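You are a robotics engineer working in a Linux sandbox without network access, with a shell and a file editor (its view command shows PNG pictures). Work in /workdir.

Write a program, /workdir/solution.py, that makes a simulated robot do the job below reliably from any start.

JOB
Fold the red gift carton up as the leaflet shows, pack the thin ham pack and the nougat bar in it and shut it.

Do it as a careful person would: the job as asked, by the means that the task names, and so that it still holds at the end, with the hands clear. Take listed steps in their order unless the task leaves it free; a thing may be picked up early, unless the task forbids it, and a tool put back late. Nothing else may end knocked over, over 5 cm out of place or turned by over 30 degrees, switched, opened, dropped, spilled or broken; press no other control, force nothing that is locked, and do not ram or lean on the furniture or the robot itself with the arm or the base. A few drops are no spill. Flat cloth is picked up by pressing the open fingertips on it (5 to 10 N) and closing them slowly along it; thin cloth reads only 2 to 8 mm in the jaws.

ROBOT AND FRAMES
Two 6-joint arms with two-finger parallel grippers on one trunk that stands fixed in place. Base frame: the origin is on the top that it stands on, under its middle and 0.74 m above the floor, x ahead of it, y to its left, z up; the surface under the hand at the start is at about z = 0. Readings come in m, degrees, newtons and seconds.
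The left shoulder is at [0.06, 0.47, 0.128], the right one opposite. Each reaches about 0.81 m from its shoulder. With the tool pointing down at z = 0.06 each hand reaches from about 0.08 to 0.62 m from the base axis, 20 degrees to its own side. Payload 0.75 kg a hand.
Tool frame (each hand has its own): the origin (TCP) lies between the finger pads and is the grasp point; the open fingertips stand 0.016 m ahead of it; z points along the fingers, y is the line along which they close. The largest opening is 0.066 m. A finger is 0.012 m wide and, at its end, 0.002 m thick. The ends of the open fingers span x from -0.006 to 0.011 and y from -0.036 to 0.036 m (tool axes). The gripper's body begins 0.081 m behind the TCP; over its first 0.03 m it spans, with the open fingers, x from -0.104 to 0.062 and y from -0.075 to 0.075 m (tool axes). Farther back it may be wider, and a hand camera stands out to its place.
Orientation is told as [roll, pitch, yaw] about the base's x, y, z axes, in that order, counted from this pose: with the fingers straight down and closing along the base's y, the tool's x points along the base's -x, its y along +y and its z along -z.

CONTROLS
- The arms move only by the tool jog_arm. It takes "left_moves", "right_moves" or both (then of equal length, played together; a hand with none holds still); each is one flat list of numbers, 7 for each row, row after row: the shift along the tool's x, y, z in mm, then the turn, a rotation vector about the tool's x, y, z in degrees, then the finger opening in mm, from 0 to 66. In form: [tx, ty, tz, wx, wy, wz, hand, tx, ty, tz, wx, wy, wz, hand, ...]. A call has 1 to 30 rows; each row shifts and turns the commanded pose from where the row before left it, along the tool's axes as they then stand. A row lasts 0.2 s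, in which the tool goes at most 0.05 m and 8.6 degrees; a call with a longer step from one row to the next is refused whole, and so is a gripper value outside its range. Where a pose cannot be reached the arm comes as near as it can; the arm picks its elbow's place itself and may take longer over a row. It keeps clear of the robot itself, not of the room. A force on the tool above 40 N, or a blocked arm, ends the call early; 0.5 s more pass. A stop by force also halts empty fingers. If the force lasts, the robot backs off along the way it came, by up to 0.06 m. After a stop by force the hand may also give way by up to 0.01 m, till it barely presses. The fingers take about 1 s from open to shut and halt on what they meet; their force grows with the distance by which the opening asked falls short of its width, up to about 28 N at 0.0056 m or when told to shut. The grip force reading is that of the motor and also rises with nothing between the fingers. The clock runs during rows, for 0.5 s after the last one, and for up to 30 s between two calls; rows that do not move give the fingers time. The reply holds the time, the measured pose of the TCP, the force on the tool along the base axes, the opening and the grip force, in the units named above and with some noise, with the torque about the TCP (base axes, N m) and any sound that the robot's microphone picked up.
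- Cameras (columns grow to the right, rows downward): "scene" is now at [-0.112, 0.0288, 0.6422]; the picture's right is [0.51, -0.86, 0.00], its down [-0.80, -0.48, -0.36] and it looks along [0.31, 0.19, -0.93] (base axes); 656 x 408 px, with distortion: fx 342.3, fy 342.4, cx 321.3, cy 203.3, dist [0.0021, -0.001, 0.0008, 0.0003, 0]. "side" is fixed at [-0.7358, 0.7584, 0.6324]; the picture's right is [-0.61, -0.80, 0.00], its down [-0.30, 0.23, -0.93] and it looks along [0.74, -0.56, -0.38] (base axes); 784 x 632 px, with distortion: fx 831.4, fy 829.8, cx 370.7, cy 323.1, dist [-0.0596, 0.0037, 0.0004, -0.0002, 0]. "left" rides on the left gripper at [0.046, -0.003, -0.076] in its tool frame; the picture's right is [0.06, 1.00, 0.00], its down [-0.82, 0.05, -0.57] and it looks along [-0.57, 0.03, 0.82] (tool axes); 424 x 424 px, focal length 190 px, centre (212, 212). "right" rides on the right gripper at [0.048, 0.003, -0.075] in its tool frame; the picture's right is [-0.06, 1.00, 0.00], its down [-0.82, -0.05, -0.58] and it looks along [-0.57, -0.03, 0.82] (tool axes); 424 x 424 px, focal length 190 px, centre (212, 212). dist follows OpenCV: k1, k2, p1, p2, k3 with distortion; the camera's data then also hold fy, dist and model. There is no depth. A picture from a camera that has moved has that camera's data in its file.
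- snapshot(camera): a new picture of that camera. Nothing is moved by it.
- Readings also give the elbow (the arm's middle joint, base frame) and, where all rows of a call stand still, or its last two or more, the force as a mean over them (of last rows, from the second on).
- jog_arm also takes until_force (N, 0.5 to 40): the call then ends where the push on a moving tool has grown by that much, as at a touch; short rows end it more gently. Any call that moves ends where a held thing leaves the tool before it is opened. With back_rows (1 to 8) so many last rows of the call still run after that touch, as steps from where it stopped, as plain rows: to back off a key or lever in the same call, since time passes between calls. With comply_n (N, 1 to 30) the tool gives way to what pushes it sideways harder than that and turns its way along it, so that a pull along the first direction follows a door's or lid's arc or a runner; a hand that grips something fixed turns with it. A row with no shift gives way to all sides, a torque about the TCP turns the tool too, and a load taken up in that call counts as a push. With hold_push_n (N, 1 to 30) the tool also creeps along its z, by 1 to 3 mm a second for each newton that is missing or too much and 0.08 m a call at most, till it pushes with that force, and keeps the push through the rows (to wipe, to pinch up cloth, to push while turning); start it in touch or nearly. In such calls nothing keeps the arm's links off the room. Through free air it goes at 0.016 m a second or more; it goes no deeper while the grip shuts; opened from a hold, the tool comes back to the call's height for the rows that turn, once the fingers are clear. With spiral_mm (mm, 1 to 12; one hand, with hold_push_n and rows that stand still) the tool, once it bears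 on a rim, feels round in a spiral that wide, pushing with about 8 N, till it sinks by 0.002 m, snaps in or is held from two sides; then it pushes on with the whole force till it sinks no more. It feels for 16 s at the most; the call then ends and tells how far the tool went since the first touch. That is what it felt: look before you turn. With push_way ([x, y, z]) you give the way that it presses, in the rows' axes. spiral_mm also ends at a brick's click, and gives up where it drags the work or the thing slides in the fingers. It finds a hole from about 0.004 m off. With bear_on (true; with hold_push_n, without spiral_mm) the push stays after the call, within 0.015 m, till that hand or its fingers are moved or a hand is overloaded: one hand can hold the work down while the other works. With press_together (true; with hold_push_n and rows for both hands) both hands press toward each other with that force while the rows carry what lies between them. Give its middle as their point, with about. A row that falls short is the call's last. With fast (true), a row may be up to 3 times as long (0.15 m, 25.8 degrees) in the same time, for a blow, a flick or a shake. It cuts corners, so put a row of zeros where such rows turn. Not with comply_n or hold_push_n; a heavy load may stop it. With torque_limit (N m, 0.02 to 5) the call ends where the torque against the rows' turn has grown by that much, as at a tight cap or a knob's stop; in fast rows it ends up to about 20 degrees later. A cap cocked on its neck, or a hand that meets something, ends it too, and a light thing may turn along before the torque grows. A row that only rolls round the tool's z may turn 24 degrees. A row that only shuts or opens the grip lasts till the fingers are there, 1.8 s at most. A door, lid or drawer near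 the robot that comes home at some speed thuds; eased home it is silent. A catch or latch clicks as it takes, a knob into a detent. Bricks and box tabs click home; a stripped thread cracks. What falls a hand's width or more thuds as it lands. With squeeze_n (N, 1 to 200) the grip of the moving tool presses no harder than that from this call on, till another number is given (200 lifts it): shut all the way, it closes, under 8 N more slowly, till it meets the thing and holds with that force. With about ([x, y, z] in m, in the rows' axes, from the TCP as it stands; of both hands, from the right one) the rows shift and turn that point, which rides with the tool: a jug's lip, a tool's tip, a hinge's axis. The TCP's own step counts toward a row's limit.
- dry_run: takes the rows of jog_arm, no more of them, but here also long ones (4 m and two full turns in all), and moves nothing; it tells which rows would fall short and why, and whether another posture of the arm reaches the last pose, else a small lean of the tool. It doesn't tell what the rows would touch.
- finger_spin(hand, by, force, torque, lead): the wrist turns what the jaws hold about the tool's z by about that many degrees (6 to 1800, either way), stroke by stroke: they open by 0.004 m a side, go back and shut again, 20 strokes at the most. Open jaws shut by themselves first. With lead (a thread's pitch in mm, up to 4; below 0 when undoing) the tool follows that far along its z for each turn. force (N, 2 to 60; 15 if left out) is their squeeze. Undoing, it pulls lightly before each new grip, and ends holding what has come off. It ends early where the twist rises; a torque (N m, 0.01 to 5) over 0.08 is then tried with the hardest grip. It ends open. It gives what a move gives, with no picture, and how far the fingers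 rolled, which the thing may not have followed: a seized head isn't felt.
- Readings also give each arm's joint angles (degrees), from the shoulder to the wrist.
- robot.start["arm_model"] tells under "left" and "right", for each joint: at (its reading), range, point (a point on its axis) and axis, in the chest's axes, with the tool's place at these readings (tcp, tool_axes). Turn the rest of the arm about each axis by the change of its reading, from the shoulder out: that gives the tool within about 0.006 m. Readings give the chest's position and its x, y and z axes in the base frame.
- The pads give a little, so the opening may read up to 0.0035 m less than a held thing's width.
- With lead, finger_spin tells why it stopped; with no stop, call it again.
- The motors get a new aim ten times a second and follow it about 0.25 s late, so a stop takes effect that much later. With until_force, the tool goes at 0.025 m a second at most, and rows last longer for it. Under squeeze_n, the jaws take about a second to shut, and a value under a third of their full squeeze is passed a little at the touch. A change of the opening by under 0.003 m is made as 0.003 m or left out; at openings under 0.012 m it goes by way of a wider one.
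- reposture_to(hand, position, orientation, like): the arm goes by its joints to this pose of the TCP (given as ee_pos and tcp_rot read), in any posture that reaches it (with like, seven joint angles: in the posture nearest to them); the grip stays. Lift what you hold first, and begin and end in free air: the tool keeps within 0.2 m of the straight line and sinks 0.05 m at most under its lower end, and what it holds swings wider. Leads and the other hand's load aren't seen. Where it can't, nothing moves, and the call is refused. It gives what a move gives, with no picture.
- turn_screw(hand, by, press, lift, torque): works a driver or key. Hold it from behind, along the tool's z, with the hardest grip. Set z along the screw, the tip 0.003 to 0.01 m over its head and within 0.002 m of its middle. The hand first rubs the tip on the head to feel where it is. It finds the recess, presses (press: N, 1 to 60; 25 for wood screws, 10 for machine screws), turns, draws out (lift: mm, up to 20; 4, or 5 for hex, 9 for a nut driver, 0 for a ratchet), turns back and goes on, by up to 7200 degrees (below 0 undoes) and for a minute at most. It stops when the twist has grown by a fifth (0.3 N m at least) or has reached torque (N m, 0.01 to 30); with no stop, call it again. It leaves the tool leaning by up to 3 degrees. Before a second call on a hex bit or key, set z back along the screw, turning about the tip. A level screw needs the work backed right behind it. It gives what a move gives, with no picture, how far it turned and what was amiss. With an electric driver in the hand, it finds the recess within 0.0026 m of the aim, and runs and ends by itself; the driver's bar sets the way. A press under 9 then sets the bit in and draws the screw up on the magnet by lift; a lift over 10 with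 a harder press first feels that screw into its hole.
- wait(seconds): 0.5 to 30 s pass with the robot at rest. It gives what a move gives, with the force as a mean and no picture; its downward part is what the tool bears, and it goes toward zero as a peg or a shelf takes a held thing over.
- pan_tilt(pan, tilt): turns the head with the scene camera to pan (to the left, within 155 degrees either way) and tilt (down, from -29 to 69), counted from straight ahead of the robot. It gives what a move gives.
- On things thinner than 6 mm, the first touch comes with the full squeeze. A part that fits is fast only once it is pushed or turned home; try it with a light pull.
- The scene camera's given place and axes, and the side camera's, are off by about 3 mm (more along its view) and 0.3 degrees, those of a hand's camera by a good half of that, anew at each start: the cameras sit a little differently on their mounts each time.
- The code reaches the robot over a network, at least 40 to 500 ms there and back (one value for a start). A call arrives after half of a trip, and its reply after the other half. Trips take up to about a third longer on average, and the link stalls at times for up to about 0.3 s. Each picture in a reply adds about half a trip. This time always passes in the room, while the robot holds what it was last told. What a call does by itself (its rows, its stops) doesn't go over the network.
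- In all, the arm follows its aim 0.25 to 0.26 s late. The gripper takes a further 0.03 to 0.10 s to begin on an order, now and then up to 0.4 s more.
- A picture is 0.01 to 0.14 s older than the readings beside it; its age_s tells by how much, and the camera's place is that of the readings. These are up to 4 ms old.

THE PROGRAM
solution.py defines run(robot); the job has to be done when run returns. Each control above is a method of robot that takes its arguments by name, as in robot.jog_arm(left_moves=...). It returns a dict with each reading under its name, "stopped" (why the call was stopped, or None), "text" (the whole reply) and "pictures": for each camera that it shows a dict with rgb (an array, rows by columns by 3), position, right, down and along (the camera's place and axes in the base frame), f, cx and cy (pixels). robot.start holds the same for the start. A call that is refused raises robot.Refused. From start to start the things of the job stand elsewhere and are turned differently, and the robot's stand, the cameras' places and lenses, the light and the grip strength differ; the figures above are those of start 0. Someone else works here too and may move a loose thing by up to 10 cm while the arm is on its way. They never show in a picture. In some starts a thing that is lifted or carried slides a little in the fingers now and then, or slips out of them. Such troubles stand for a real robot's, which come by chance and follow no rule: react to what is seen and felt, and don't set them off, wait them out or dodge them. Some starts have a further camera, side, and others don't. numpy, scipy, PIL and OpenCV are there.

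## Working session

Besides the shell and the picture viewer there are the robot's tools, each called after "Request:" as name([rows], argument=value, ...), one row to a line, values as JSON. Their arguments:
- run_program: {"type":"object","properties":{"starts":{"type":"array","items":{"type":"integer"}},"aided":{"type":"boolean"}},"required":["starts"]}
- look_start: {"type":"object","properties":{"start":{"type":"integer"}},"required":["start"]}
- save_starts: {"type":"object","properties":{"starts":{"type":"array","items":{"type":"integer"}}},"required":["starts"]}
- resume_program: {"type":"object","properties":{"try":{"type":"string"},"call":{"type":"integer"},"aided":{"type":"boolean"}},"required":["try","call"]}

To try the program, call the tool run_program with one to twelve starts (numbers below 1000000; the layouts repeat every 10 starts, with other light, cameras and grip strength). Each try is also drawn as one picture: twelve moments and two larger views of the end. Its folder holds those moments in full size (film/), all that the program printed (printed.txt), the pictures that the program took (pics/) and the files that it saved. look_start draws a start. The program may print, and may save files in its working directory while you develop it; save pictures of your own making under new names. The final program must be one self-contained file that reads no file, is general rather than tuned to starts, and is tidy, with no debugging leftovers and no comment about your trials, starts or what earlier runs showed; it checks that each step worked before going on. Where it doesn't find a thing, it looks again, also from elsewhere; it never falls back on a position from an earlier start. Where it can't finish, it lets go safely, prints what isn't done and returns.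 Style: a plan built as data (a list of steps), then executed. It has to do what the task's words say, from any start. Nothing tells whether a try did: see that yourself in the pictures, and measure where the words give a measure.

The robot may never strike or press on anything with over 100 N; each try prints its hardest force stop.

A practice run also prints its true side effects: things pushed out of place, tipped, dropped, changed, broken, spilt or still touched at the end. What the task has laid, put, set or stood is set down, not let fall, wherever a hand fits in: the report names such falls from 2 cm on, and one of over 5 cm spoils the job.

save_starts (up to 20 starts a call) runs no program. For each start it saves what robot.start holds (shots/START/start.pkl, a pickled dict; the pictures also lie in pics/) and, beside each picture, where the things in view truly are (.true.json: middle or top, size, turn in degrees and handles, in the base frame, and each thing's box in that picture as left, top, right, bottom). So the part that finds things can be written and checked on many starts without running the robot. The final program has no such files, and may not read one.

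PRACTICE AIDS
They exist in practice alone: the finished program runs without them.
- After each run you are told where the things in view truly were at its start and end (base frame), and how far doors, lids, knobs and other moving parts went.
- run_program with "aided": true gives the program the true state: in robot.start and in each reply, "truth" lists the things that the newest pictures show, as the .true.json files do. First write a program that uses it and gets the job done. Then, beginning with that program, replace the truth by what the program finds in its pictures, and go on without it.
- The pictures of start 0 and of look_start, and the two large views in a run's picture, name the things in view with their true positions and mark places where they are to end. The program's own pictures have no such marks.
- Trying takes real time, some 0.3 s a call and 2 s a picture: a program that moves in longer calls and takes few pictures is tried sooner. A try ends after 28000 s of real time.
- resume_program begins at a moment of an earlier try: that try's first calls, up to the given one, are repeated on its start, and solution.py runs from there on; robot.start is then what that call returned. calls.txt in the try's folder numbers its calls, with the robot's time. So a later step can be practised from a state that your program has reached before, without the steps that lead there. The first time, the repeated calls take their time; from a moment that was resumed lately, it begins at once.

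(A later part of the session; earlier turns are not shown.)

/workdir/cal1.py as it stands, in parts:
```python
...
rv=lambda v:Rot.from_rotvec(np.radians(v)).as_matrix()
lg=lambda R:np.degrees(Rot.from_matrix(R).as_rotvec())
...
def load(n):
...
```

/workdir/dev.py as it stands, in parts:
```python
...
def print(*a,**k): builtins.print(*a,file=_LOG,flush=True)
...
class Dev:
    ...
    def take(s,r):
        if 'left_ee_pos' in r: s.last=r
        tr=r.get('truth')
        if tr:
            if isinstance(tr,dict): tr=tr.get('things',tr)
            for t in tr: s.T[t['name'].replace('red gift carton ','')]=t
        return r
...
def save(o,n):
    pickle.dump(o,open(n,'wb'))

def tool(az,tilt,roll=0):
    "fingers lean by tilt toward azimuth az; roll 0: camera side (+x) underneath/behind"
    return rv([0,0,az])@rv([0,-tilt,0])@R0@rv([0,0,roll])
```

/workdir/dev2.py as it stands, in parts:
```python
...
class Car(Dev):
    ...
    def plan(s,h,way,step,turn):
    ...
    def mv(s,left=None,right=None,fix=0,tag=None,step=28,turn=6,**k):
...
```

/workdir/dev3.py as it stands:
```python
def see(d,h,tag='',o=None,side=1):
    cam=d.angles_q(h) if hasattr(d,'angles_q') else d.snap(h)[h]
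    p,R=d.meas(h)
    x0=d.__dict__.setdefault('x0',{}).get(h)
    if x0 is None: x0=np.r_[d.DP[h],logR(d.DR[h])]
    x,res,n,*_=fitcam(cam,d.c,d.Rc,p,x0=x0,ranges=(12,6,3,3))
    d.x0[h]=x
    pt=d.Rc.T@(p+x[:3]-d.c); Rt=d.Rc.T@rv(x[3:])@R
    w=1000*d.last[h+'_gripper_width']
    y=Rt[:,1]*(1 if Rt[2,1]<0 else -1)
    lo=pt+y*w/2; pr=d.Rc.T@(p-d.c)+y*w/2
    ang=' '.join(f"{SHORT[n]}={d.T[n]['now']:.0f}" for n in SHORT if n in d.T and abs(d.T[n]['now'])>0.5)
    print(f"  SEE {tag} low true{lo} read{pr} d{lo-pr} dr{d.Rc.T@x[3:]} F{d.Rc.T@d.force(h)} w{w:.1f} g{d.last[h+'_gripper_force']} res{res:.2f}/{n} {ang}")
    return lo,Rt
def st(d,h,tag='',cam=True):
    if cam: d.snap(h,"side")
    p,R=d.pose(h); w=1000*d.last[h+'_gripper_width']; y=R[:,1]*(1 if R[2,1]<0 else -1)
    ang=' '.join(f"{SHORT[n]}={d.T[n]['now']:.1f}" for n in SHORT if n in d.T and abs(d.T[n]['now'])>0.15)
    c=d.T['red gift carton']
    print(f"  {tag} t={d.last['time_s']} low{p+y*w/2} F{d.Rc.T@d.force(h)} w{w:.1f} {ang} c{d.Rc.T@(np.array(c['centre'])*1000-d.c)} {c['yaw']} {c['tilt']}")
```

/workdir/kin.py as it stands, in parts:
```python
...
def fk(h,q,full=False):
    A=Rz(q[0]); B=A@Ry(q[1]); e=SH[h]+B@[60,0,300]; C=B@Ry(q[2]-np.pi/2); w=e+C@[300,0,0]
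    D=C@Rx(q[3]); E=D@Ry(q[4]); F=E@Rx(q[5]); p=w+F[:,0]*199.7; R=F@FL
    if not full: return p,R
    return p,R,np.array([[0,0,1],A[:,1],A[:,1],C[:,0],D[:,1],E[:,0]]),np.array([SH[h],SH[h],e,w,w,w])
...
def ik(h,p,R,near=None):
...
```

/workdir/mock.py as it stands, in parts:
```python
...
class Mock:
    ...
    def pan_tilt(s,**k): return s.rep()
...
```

```bash
cd /workdir; cat > cal2.py <<'EOF'
from cal1 import *
from scipy.optimize import least_squares
def grav(h,q):
    p,R,ax,o=fk(h,q,True); w=o[3]; e=o[2]; s=o[0]
    M=[(0.7,(s+e)/2,1),(0.5,(e+w)/2,2),(0.35,w-(w-e)*.15,3),(0.25,w+R[:,2]*40,4),(0.6,p-R[:,2]*105+R[:,0]*-25,5)]
    return np.array([sum(m*9.81*np.cross((c-o[j])/1000,[0,0,-1])@ax[j] for m,c,k in M if k>=j) for j in range(6)])
def fitset(D,use,verbose=True):
    mp=np.mean([d['mp'] for d in D],0); mR=Rot.from_matrix([d['mR'] for d in D]).mean().as_matrix(); h=D[0]['h']
    for d in D:
        cam=d['cam']; R=np.column_stack([cam['right'],cam['down'],cam['along']])@mR.T; u,_,v=np.linalg.svd(R); R=u@v
        d['q2']=ik(h,cam['position']*1000-R@mp,R,d['q']); d['g']=grav(h,d['q2'])
    sig=np.r_[[3]*6,[0,1,1,3,3,0] if 'g' in use else [0]*6,[3]*3,[.5]*3 if 'm' in use else [0]*3,[2,2,0,0,0,.6] if 'b' not in use else [5,5,5,1,1,1],[0.3 if 's' in use else 0]*6,[3 if 'l' in use else 0]*4]+1e-6
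    def res(u):
        x=u*sig; o=[]
        for d in D:
            q=d['q2']+np.radians(x[:6]+x[6:12]*d['g']+x[24:30]*np.tanh(d['g']/[1,.3,.3,.05,.05,.02])); p,R,ax,org=fk(h,q,True)
            p=p+x[30]*(org[2]-org[1])/300+x[31]*(org[3]-org[2])/300+x[32]*R[:,2]
            B=rv(x[21:24]); p=B@(p-c)+c+x[18:21]; R=B@R
            cp=p+R@(mp+x[12:15]); cR=R@rv(x[15:18])@mR
            dR=lg(d['cR']@cR.T); lever=cR[:,2]*cp[2]/-cR[2,2]
            o+=[*(d['cp']-cp+np.cross(np.radians(dR),lever*.7)),*(dR*3)]
        return np.r_[o,u*.5]
    r=least_squares(res,np.zeros(len(sig)),loss='soft_l1'); x=r.x*sig; e=r.fun[:6*len(D)].reshape(-1,6)
    if verbose: print(use.ljust(5),h,'rms',np.sqrt((e**2).mean(0))/[1,1,1,3,3,3],'off',x[:6],'g',x[7:11],'mount',x[12:18],'base',x[18:24],*(('s',x[25:30]) if 's' in use else ()),*(('l',x[30:33]) if 'l' in use else ()))
    return x
if __name__=='__main__':
  for use in sys.argv[1:]:
    for h in ('left','right'):
      for n in (0,10,20):
        fitset([d for d in load(n) if d['h']==h and d['n']>130 and d['res']<.4],use)
EOF
time python3 cal2.py m gm gmb gms | cut -c1-260
```

```text
m     left rms [0.64 0.87 0.87 0.16 0.11 0.1 ] off [ 1.41  0.1  -0.05 -2.06  2.16  3.42] g [ 0. -0.  0.  0.] mount [ 1.93 -1.55 -4.33 -0.02 -0.16  0.11] base [ 1.66 -1.08  0.   -0.   -0.   -0.8 ]
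m     left rms [0.57 0.75 0.79 0.14 0.12 0.11] off [ 1.34  0.14 -0.11 -1.99  2.19  3.24] g [ 0.  0. -0.  0.] mount [-0.57 -0.64 -0.73  0.03  0.    0.09] base [ 1.59 -0.97  0.    0.    0.   -0.8 ]
m     left rms [0.51 0.85 0.85 0.16 0.11 0.11] off [ 1.35  0.09 -0.03 -1.99  2.19  3.43] g [ 0.  0. -0.  0.] mount [-0.59 -0.42 -1.63  0.04 -0.11  0.09] base [ 1.89 -1.38  0.    0.    0.   -0.85]
m     right rms [0.57 0.71 0.78 0.29 0.27 0.2 ] off [-0.11  0.27 -0.2   0.74 -0.31  0.67] g [ 0.  0. -0. -0.] mount [-2.87 -0.77 -2.8  -0.25 -0.14  0.03] base [-0.69 -0.36  0.   -0.   -0.   -0.38]
m     right rms [0.64 0.72 0.93 0.31 0.31 0.2 ] off [-0.21  0.32 -0.27  0.78 -0.31  1.08] g [ 0. -0.  0.  0.] mount [ 0.37  0.2  -1.39 -0.3  -0.32  0.03] base [-0.28  0.3   0.   -0.    0.   -0.35]
m     right rms [0.76 1.23 0.92 0.49 0.3  0.24] off [-0.13  0.26 -0.24  0.79 -0.35  0.64] g [ 0. -0.  0. -0.] mount [ 1.03 -0.29 -1.28 -0.1  -0.24  0.03] base [-0.38  0.26 -0.   -0.    0.   -0.41]
gm    left rms [0.6  0.6  0.55 0.13 0.12 0.08] off [ 1.42 -0.56  0.92 -2.01  2.1   3.39] g [ 0.06 -0.17 -0.19  0.23] mount [ 1.82 -1.42 -4.11  0.03 -0.12  0.11] base [ 2.23 -1.89  0.    0.    0.   -0.88]
gm    left rms [0.57 0.59 0.5  0.13 0.12 0.11] off [ 1.36 -0.49  0.65 -1.99  2.14  3.23] g [ 0.06 -0.12  0.04  0.2 ] mount [-0.56 -0.59 -0.61  0.04 -0.01  0.09] base [ 2.23 -1.9  -0.   -0.    0.   -0.87]
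gm    left rms [0.49 0.67 0.53 0.14 0.11 0.11] off [ 1.37 -0.61  1.04 -2.    2.13  3.42] g [ 0.07 -0.19  0.12  0.32] mount [-0.54 -0.4  -1.44  0.05 -0.15  0.09] base [ 2.61 -2.47 -0.   -0.   -0.   -0.93]
gm    right rms [0.57 0.64 0.76 0.3  0.26 0.19] off [-0.12 -0.05  0.08  0.72 -0.38  0.71] g [ 0.02 -0.01 -0.14 -0.1 ] mount [-2.84 -0.64 -2.94 -0.24 -0.1   0.03] base [-0.29  0.19  0.   -0.    0.   -0.31]
gm    right rms [0.65 0.65 0.88 0.33 0.28 0.19] off [-0.2   0.04 -0.1   0.71 -0.39  1.15] g [ 0.02  0.01 -0.33 -0.19] mount [ 0.42  0.31 -1.74 -0.3  -0.26  0.02] base [ 0.09  0.82 -0.   -0.    0.   -0.27]
gm    right rms [0.75 1.15 0.91 0.5  0.3  0.24] off [-0.15 -0.09  0.17  0.79 -0.41  0.7 ] g [ 0.02 -0.04 -0.04  0.04] mount [ 1.05 -0.17 -1.21 -0.08 -0.22  0.02] base [ 0.05  0.84 -0.   -0.   -0.   -0.32]
gmb   left rms [0.63 0.56 0.55 0.13 0.11 0.08] off [ 1.29 -0.19  0.96 -2.06  1.99  3.42] g [ 0.06 -0.18  0.22  0.37] mount [ 1.74 -1.21 -2.83  0.06 -0.16  0.11] base [ 3.41 -1.16  3.94 -0.15 -0.17 -0.76]
gmb   left rms [0.62 0.56 0.5  0.12 0.11 0.11] off [ 1.22 -0.21  0.58 -2.03  2.06  3.25] g [ 0.05 -0.11  0.27  0.27] mount [-0.57 -0.4   0.44  0.07 -0.03  0.09] base [ 3.26 -0.99  2.68 -0.06 -0.09 -0.76]
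gmb   left rms [0.55 0.63 0.53 0.14 0.1  0.11] off [ 1.23 -0.4   0.99 -2.02  2.06  3.46] g [ 0.06 -0.18  0.32  0.37] mount [-0.56 -0.23 -0.43  0.07 -0.17  0.09] base [ 3.7  -1.57  2.33 -0.05 -0.05 -0.78]
gmb   right rms [0.67 0.61 0.74 0.27 0.26 0.19] off [-0.12  0.05 -0.14  0.62 -0.52  0.61] g [ 0.01  0.04 -0.18 -0.  ] mount [-2.73 -0.63 -1.5  -0.25 -0.12  0.03] base [-1.28 -0.42  1.74 -0.03  0.2  -0.37]
gmb   right rms [0.76 0.62 0.87 0.3  0.28 0.19] off [-0.19  0.15 -0.39  0.59 -0.54  1.03] g [ 0.01  0.08 -0.37 -0.1 ] mount [ 0.52  0.35 -0.31 -0.32 -0.28  0.02] base [-0.83  0.27  1.94 -0.    0.2  -0.35]
gmb   right rms [0.83 1.12 0.87 0.47 0.29 0.24] off [-0.15 -0.02 -0.04  0.68 -0.58  0.57] g [ 0.01  0.01 -0.09  0.17] mount [ 1.2  -0.16  0.55 -0.09 -0.25  0.02] base [-1.11  0.01  1.76 -0.07  0.26 -0.39]
gms   left rms [0.59 0.55 0.51 0.13 0.12 0.1 ] off [ 1.41 -0.51  0.88 -2.02  2.11  3.4 ] g [ 0.06 -0.17 -0.33  0.14] mount [ 1.76 -1.35 -4.09  0.05 -0.14  0.11] base [ 2.2  -1.86 -0.   -0.   -0.   -0.86] s [-0.01  0.01  0.09  0.04 -0.04]
gms   left rms [0.56 0.56 0.49 0.13 0.12 0.12] off [ 1.35 -0.46  0.63 -2.    2.15  3.24] g [ 0.06 -0.13 -0.14  0.19] mount [-0.59 -0.54 -0.57  0.06 -0.02  0.09] base [ 2.21 -1.9   0.   -0.    0.   -0.86] s [-0.    0.01  0.08  0.03 -0.  ]
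gms   left rms [0.47 0.6  0.5  0.14 0.1  0.13] off [ 1.36 -0.59  1.02 -2.01  2.14  3.43] g [ 0.07 -0.19 -0.13  0.32] mount [-0.61 -0.34 -1.36  0.08 -0.16  0.09] base [ 2.6  -2.47  0.    0.    0.   -0.92] s [-0.01  0.01  0.12  0.03 -0.01]
gms   right rms [0.56 0.64 0.75 0.3  0.25 0.2 ] off [-0.11 -0.04  0.02  0.72 -0.39  0.73] g [ 0.02  0.01 -0.17 -0.07] mount [-2.86 -0.65 -2.99 -0.24 -0.11  0.03] base [-0.31  0.13  0.   -0.   -0.   -0.29] s [-0.    0.    0.02 -0.01 -0.06]
gms   right rms [0.65 0.65 0.88 0.34 0.27 0.2 ] off [-0.2   0.04 -0.14  0.71 -0.4   1.17] g [ 0.02  0.03 -0.37 -0.17] mount [ 0.38  0.3  -1.77 -0.3  -0.28  0.03] base [ 0.09  0.78 -0.   -0.    0.   -0.25] s [ 0.   -0.    0.04  0.   -0.06]
gms   right rms [0.74 1.15 0.9  0.5  0.29 0.25] off [-0.15 -0.1   0.08  0.79 -0.43  0.71] g [ 0.02 -0.01 -0.06  0.06] mount [ 1.02 -0.18 -1.23 -0.08 -0.23  0.03] base [ 0.04  0.8   0.   -0.    0.   -0.3 ] s [-0.    0.    0.02 -0.01 -0.07]
real	0m33.929s
user	0m33.763s
sys	0m0.328s
```

```bash
cd /workdir
cat > e15.py <<'EOF'
def run(robot):
    d=Car(robot); d.take(robot.pan_tilt(pan=0,tilt=58)); d.verb=False
    rng=np.random.default_rng(2); out=[]
    def one(h,s,az,small):
        for i in range(100):
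            p0,R0_=d.tg[h]
            if small: p=p0+rng.normal(0,small,3); R=rv(rng.normal(0,small/4,3))@R0_
            else: R=tool(az+rng.uniform(-45,45),rng.uniform(0,65),rng.uniform(-110,110)); p=np.array([s*rng.uniform(110,260),rng.uniform(-110,130),rng.uniform(70,220)])
            if p[2]<60 or s*p[0]<100: continue
            st_=(dict(d.tg),dict(d.qt),dict(d.dir))
            try: d.plan(h,[dict(p=p,R=R)],28,6); ok=True
            except RuntimeError: ok=False
            d.tg,d.qt,d.dir=st_
            if ok: return [dict(p=p,R=R)]
        return [{}]
    for i in range(20):
        for small in (0,25,10,4,2):
            d.mv(left=one('left',-1,0,small),right=one('right',1,180,small))
            out.append((small,d.log[-1],dict(d.qt),dict(d.dir)))
        if i%5==0:
            d.mv(left=[dict(n=10)],right=[dict(n=10)]); out.append((-1,d.log[-1],dict(d.qt),dict(d.dir)))
    save((out,{k:v for k,v in robot.start.items() if k not in('pictures','truth')}),'data.pkl')
EOF
./mk.sh kin.py dev.py dev2.py vis0.py dev3.py e15.py; python3 mock.py
```

```text
mock ok 105 calls 166 s
```

Request:
run_program(starts=[0], aided=true)

```text
start 0: the program ran to its end; ended at 177 s after 105 calls; force stops 0; side effects: none; picture: runs/028_start0/film.png
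truly, at the start (base frame, m): red gift carton middle [0.316, 0.006, 0.002], turned -80.0 degrees; thin ham pack middle [0.217, 0.285, 0.009], turned -9.0 degrees; red gift carton inside top [0.32, 0.006, 0.003], turned -80.0 degrees; nougat bar middle [0.104, -0.055, 0.008], turned 67.0 degrees; red gift carton right outer wall middle [0.336, -0.105, 0.002], turned to -0.0 degrees (shut 90.0, open 0.0); red gift carton right wall top middle [0.341, -0.135, 0.002], turned to -0.0 degrees (shut 90.0, open 0.0); red gift carton right inner wall middle [0.346, -0.163, 0.002], turned to -0.0 degrees (shut 90.0, open 0.0); red gift carton right back ear middle [0.401, -0.082, 0.002], turned to 0.0 degrees (shut 90.0, open 0.0); red gift carton right front ear middle [0.267, -0.106, 0.002], turned to -0.0 degrees (shut 90.0, open 0.0); red gift carton back wall middle [0.385, 0.018, 0.002], turned to -0.0 degrees (shut 90.0, open 0.0); red gift carton front wall middle [0.247, -0.007, 0.002], turned to 0.0 degrees (shut 90.0, open 0.0); gift box leaflet middle [0.626, 0.24, 0.133], turned -75.0 degrees; red gift carton right lid wing middle [0.469, -0.062, 0.002], turned to 0.0 degrees (shut 90.0, open 0.0); red gift carton lid middle [0.452, 0.03, 0.002], turned to -0.0 degrees (shut 90.0, open 0.0); red gift carton left inner wall middle [0.286, 0.174, 0.002], turned to -0.0 degrees (shut 90.0, open 0.0); red gift carton left lid wing middle [0.435, 0.122, 0.002], turned to 0.0 degrees (shut 90.0, open 0.0)
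truly, at the end (base frame, m): red gift carton middle [0.316, 0.006, 0.002], turned -80.0 degrees; thin ham pack middle [0.217, 0.285, 0.009], turned -9.0 degrees; red gift carton inside top [0.32, 0.006, 0.003], turned -80.0 degrees; nougat bar middle [0.104, -0.055, 0.008], turned 67.0 degrees; red gift carton left inner wall middle [0.286, 0.174, 0.002], turned to -0.0 degrees (shut 90.0, open 0.0); red gift carton left wall top middle [0.291, 0.146, 0.002], turned to -0.0 degrees (shut 90.0, open 0.0); red gift carton right inner wall middle [0.346, -0.163, 0.002], turned to -0.0 degrees (shut 90.0, open 0.0); red gift carton left outer wall middle [0.296, 0.116, 0.002], turned to -0.0 degrees (shut 90.0, open 0.0); red gift carton right wall top middle [0.341, -0.135, 0.002], turned to -0.0 degrees (shut 90.0, open 0.0); red gift carton right outer wall middle [0.336, -0.105, 0.002], turned to -0.0 degrees (shut 90.0, open 0.0); red gift carton right back ear middle [0.401, -0.082, 0.002], turned to 0.0 degrees (shut 90.0, open 0.0); red gift carton left back ear middle [0.365, 0.117, 0.002], turned to 0.0 degrees (shut 90.0, open 0.0); red gift carton left front ear middle [0.231, 0.093, 0.002], turned to -0.0 degrees (shut 90.0, open 0.0); red gift carton right lid wing middle [0.469, -0.062, 0.002], turned to 0.0 degrees (shut 90.0, open 0.0); red gift carton right front ear middle [0.267, -0.106, 0.002], turned to -0.0 degrees (shut 90.0, open 0.0); red gift carton left lid wing middle [0.435, 0.122, 0.002], turned to 0.0 degrees (shut 90.0, open 0.0)
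truly, parts that move: red gift carton right outer wall turns from 90 (shut) to 0 (open) degrees: -0 at the start, -0 to -0 on the way, -0 at the end; red gift carton right wall top turns from 90 (shut) to 0 (open) degrees: -0 at the start, -0 to -0 on the way, -0 at the end; red gift carton right inner wall turns from 90 (shut) to 0 (open) degrees: -0 at the start, -0 to -0 on the way, -0 at the end; red gift carton right back ear turns from 90 (shut) to 0 (open) degrees: 0 at the start, 0 to 0 on the way, 0 at the end; red gift carton right front ear turns from 90 (shut) to 0 (open) degrees: -0 at the start, -0 to -0 on the way, -0 at the end; red gift carton back wall turns from 90 (shut) to 0 (open) degrees: -0 at the start, -0 to -0 on the way, -0 at the end; red gift carton front wall turns from 90 (shut) to 0 (open) degrees: 0 at the start, 0 to 0 on the way, 0 at the end; red gift carton right lid wing turns from 90 (shut) to 0 (open) degrees: 0 at the start, 0 to 0 on the way, 0 at the end
```

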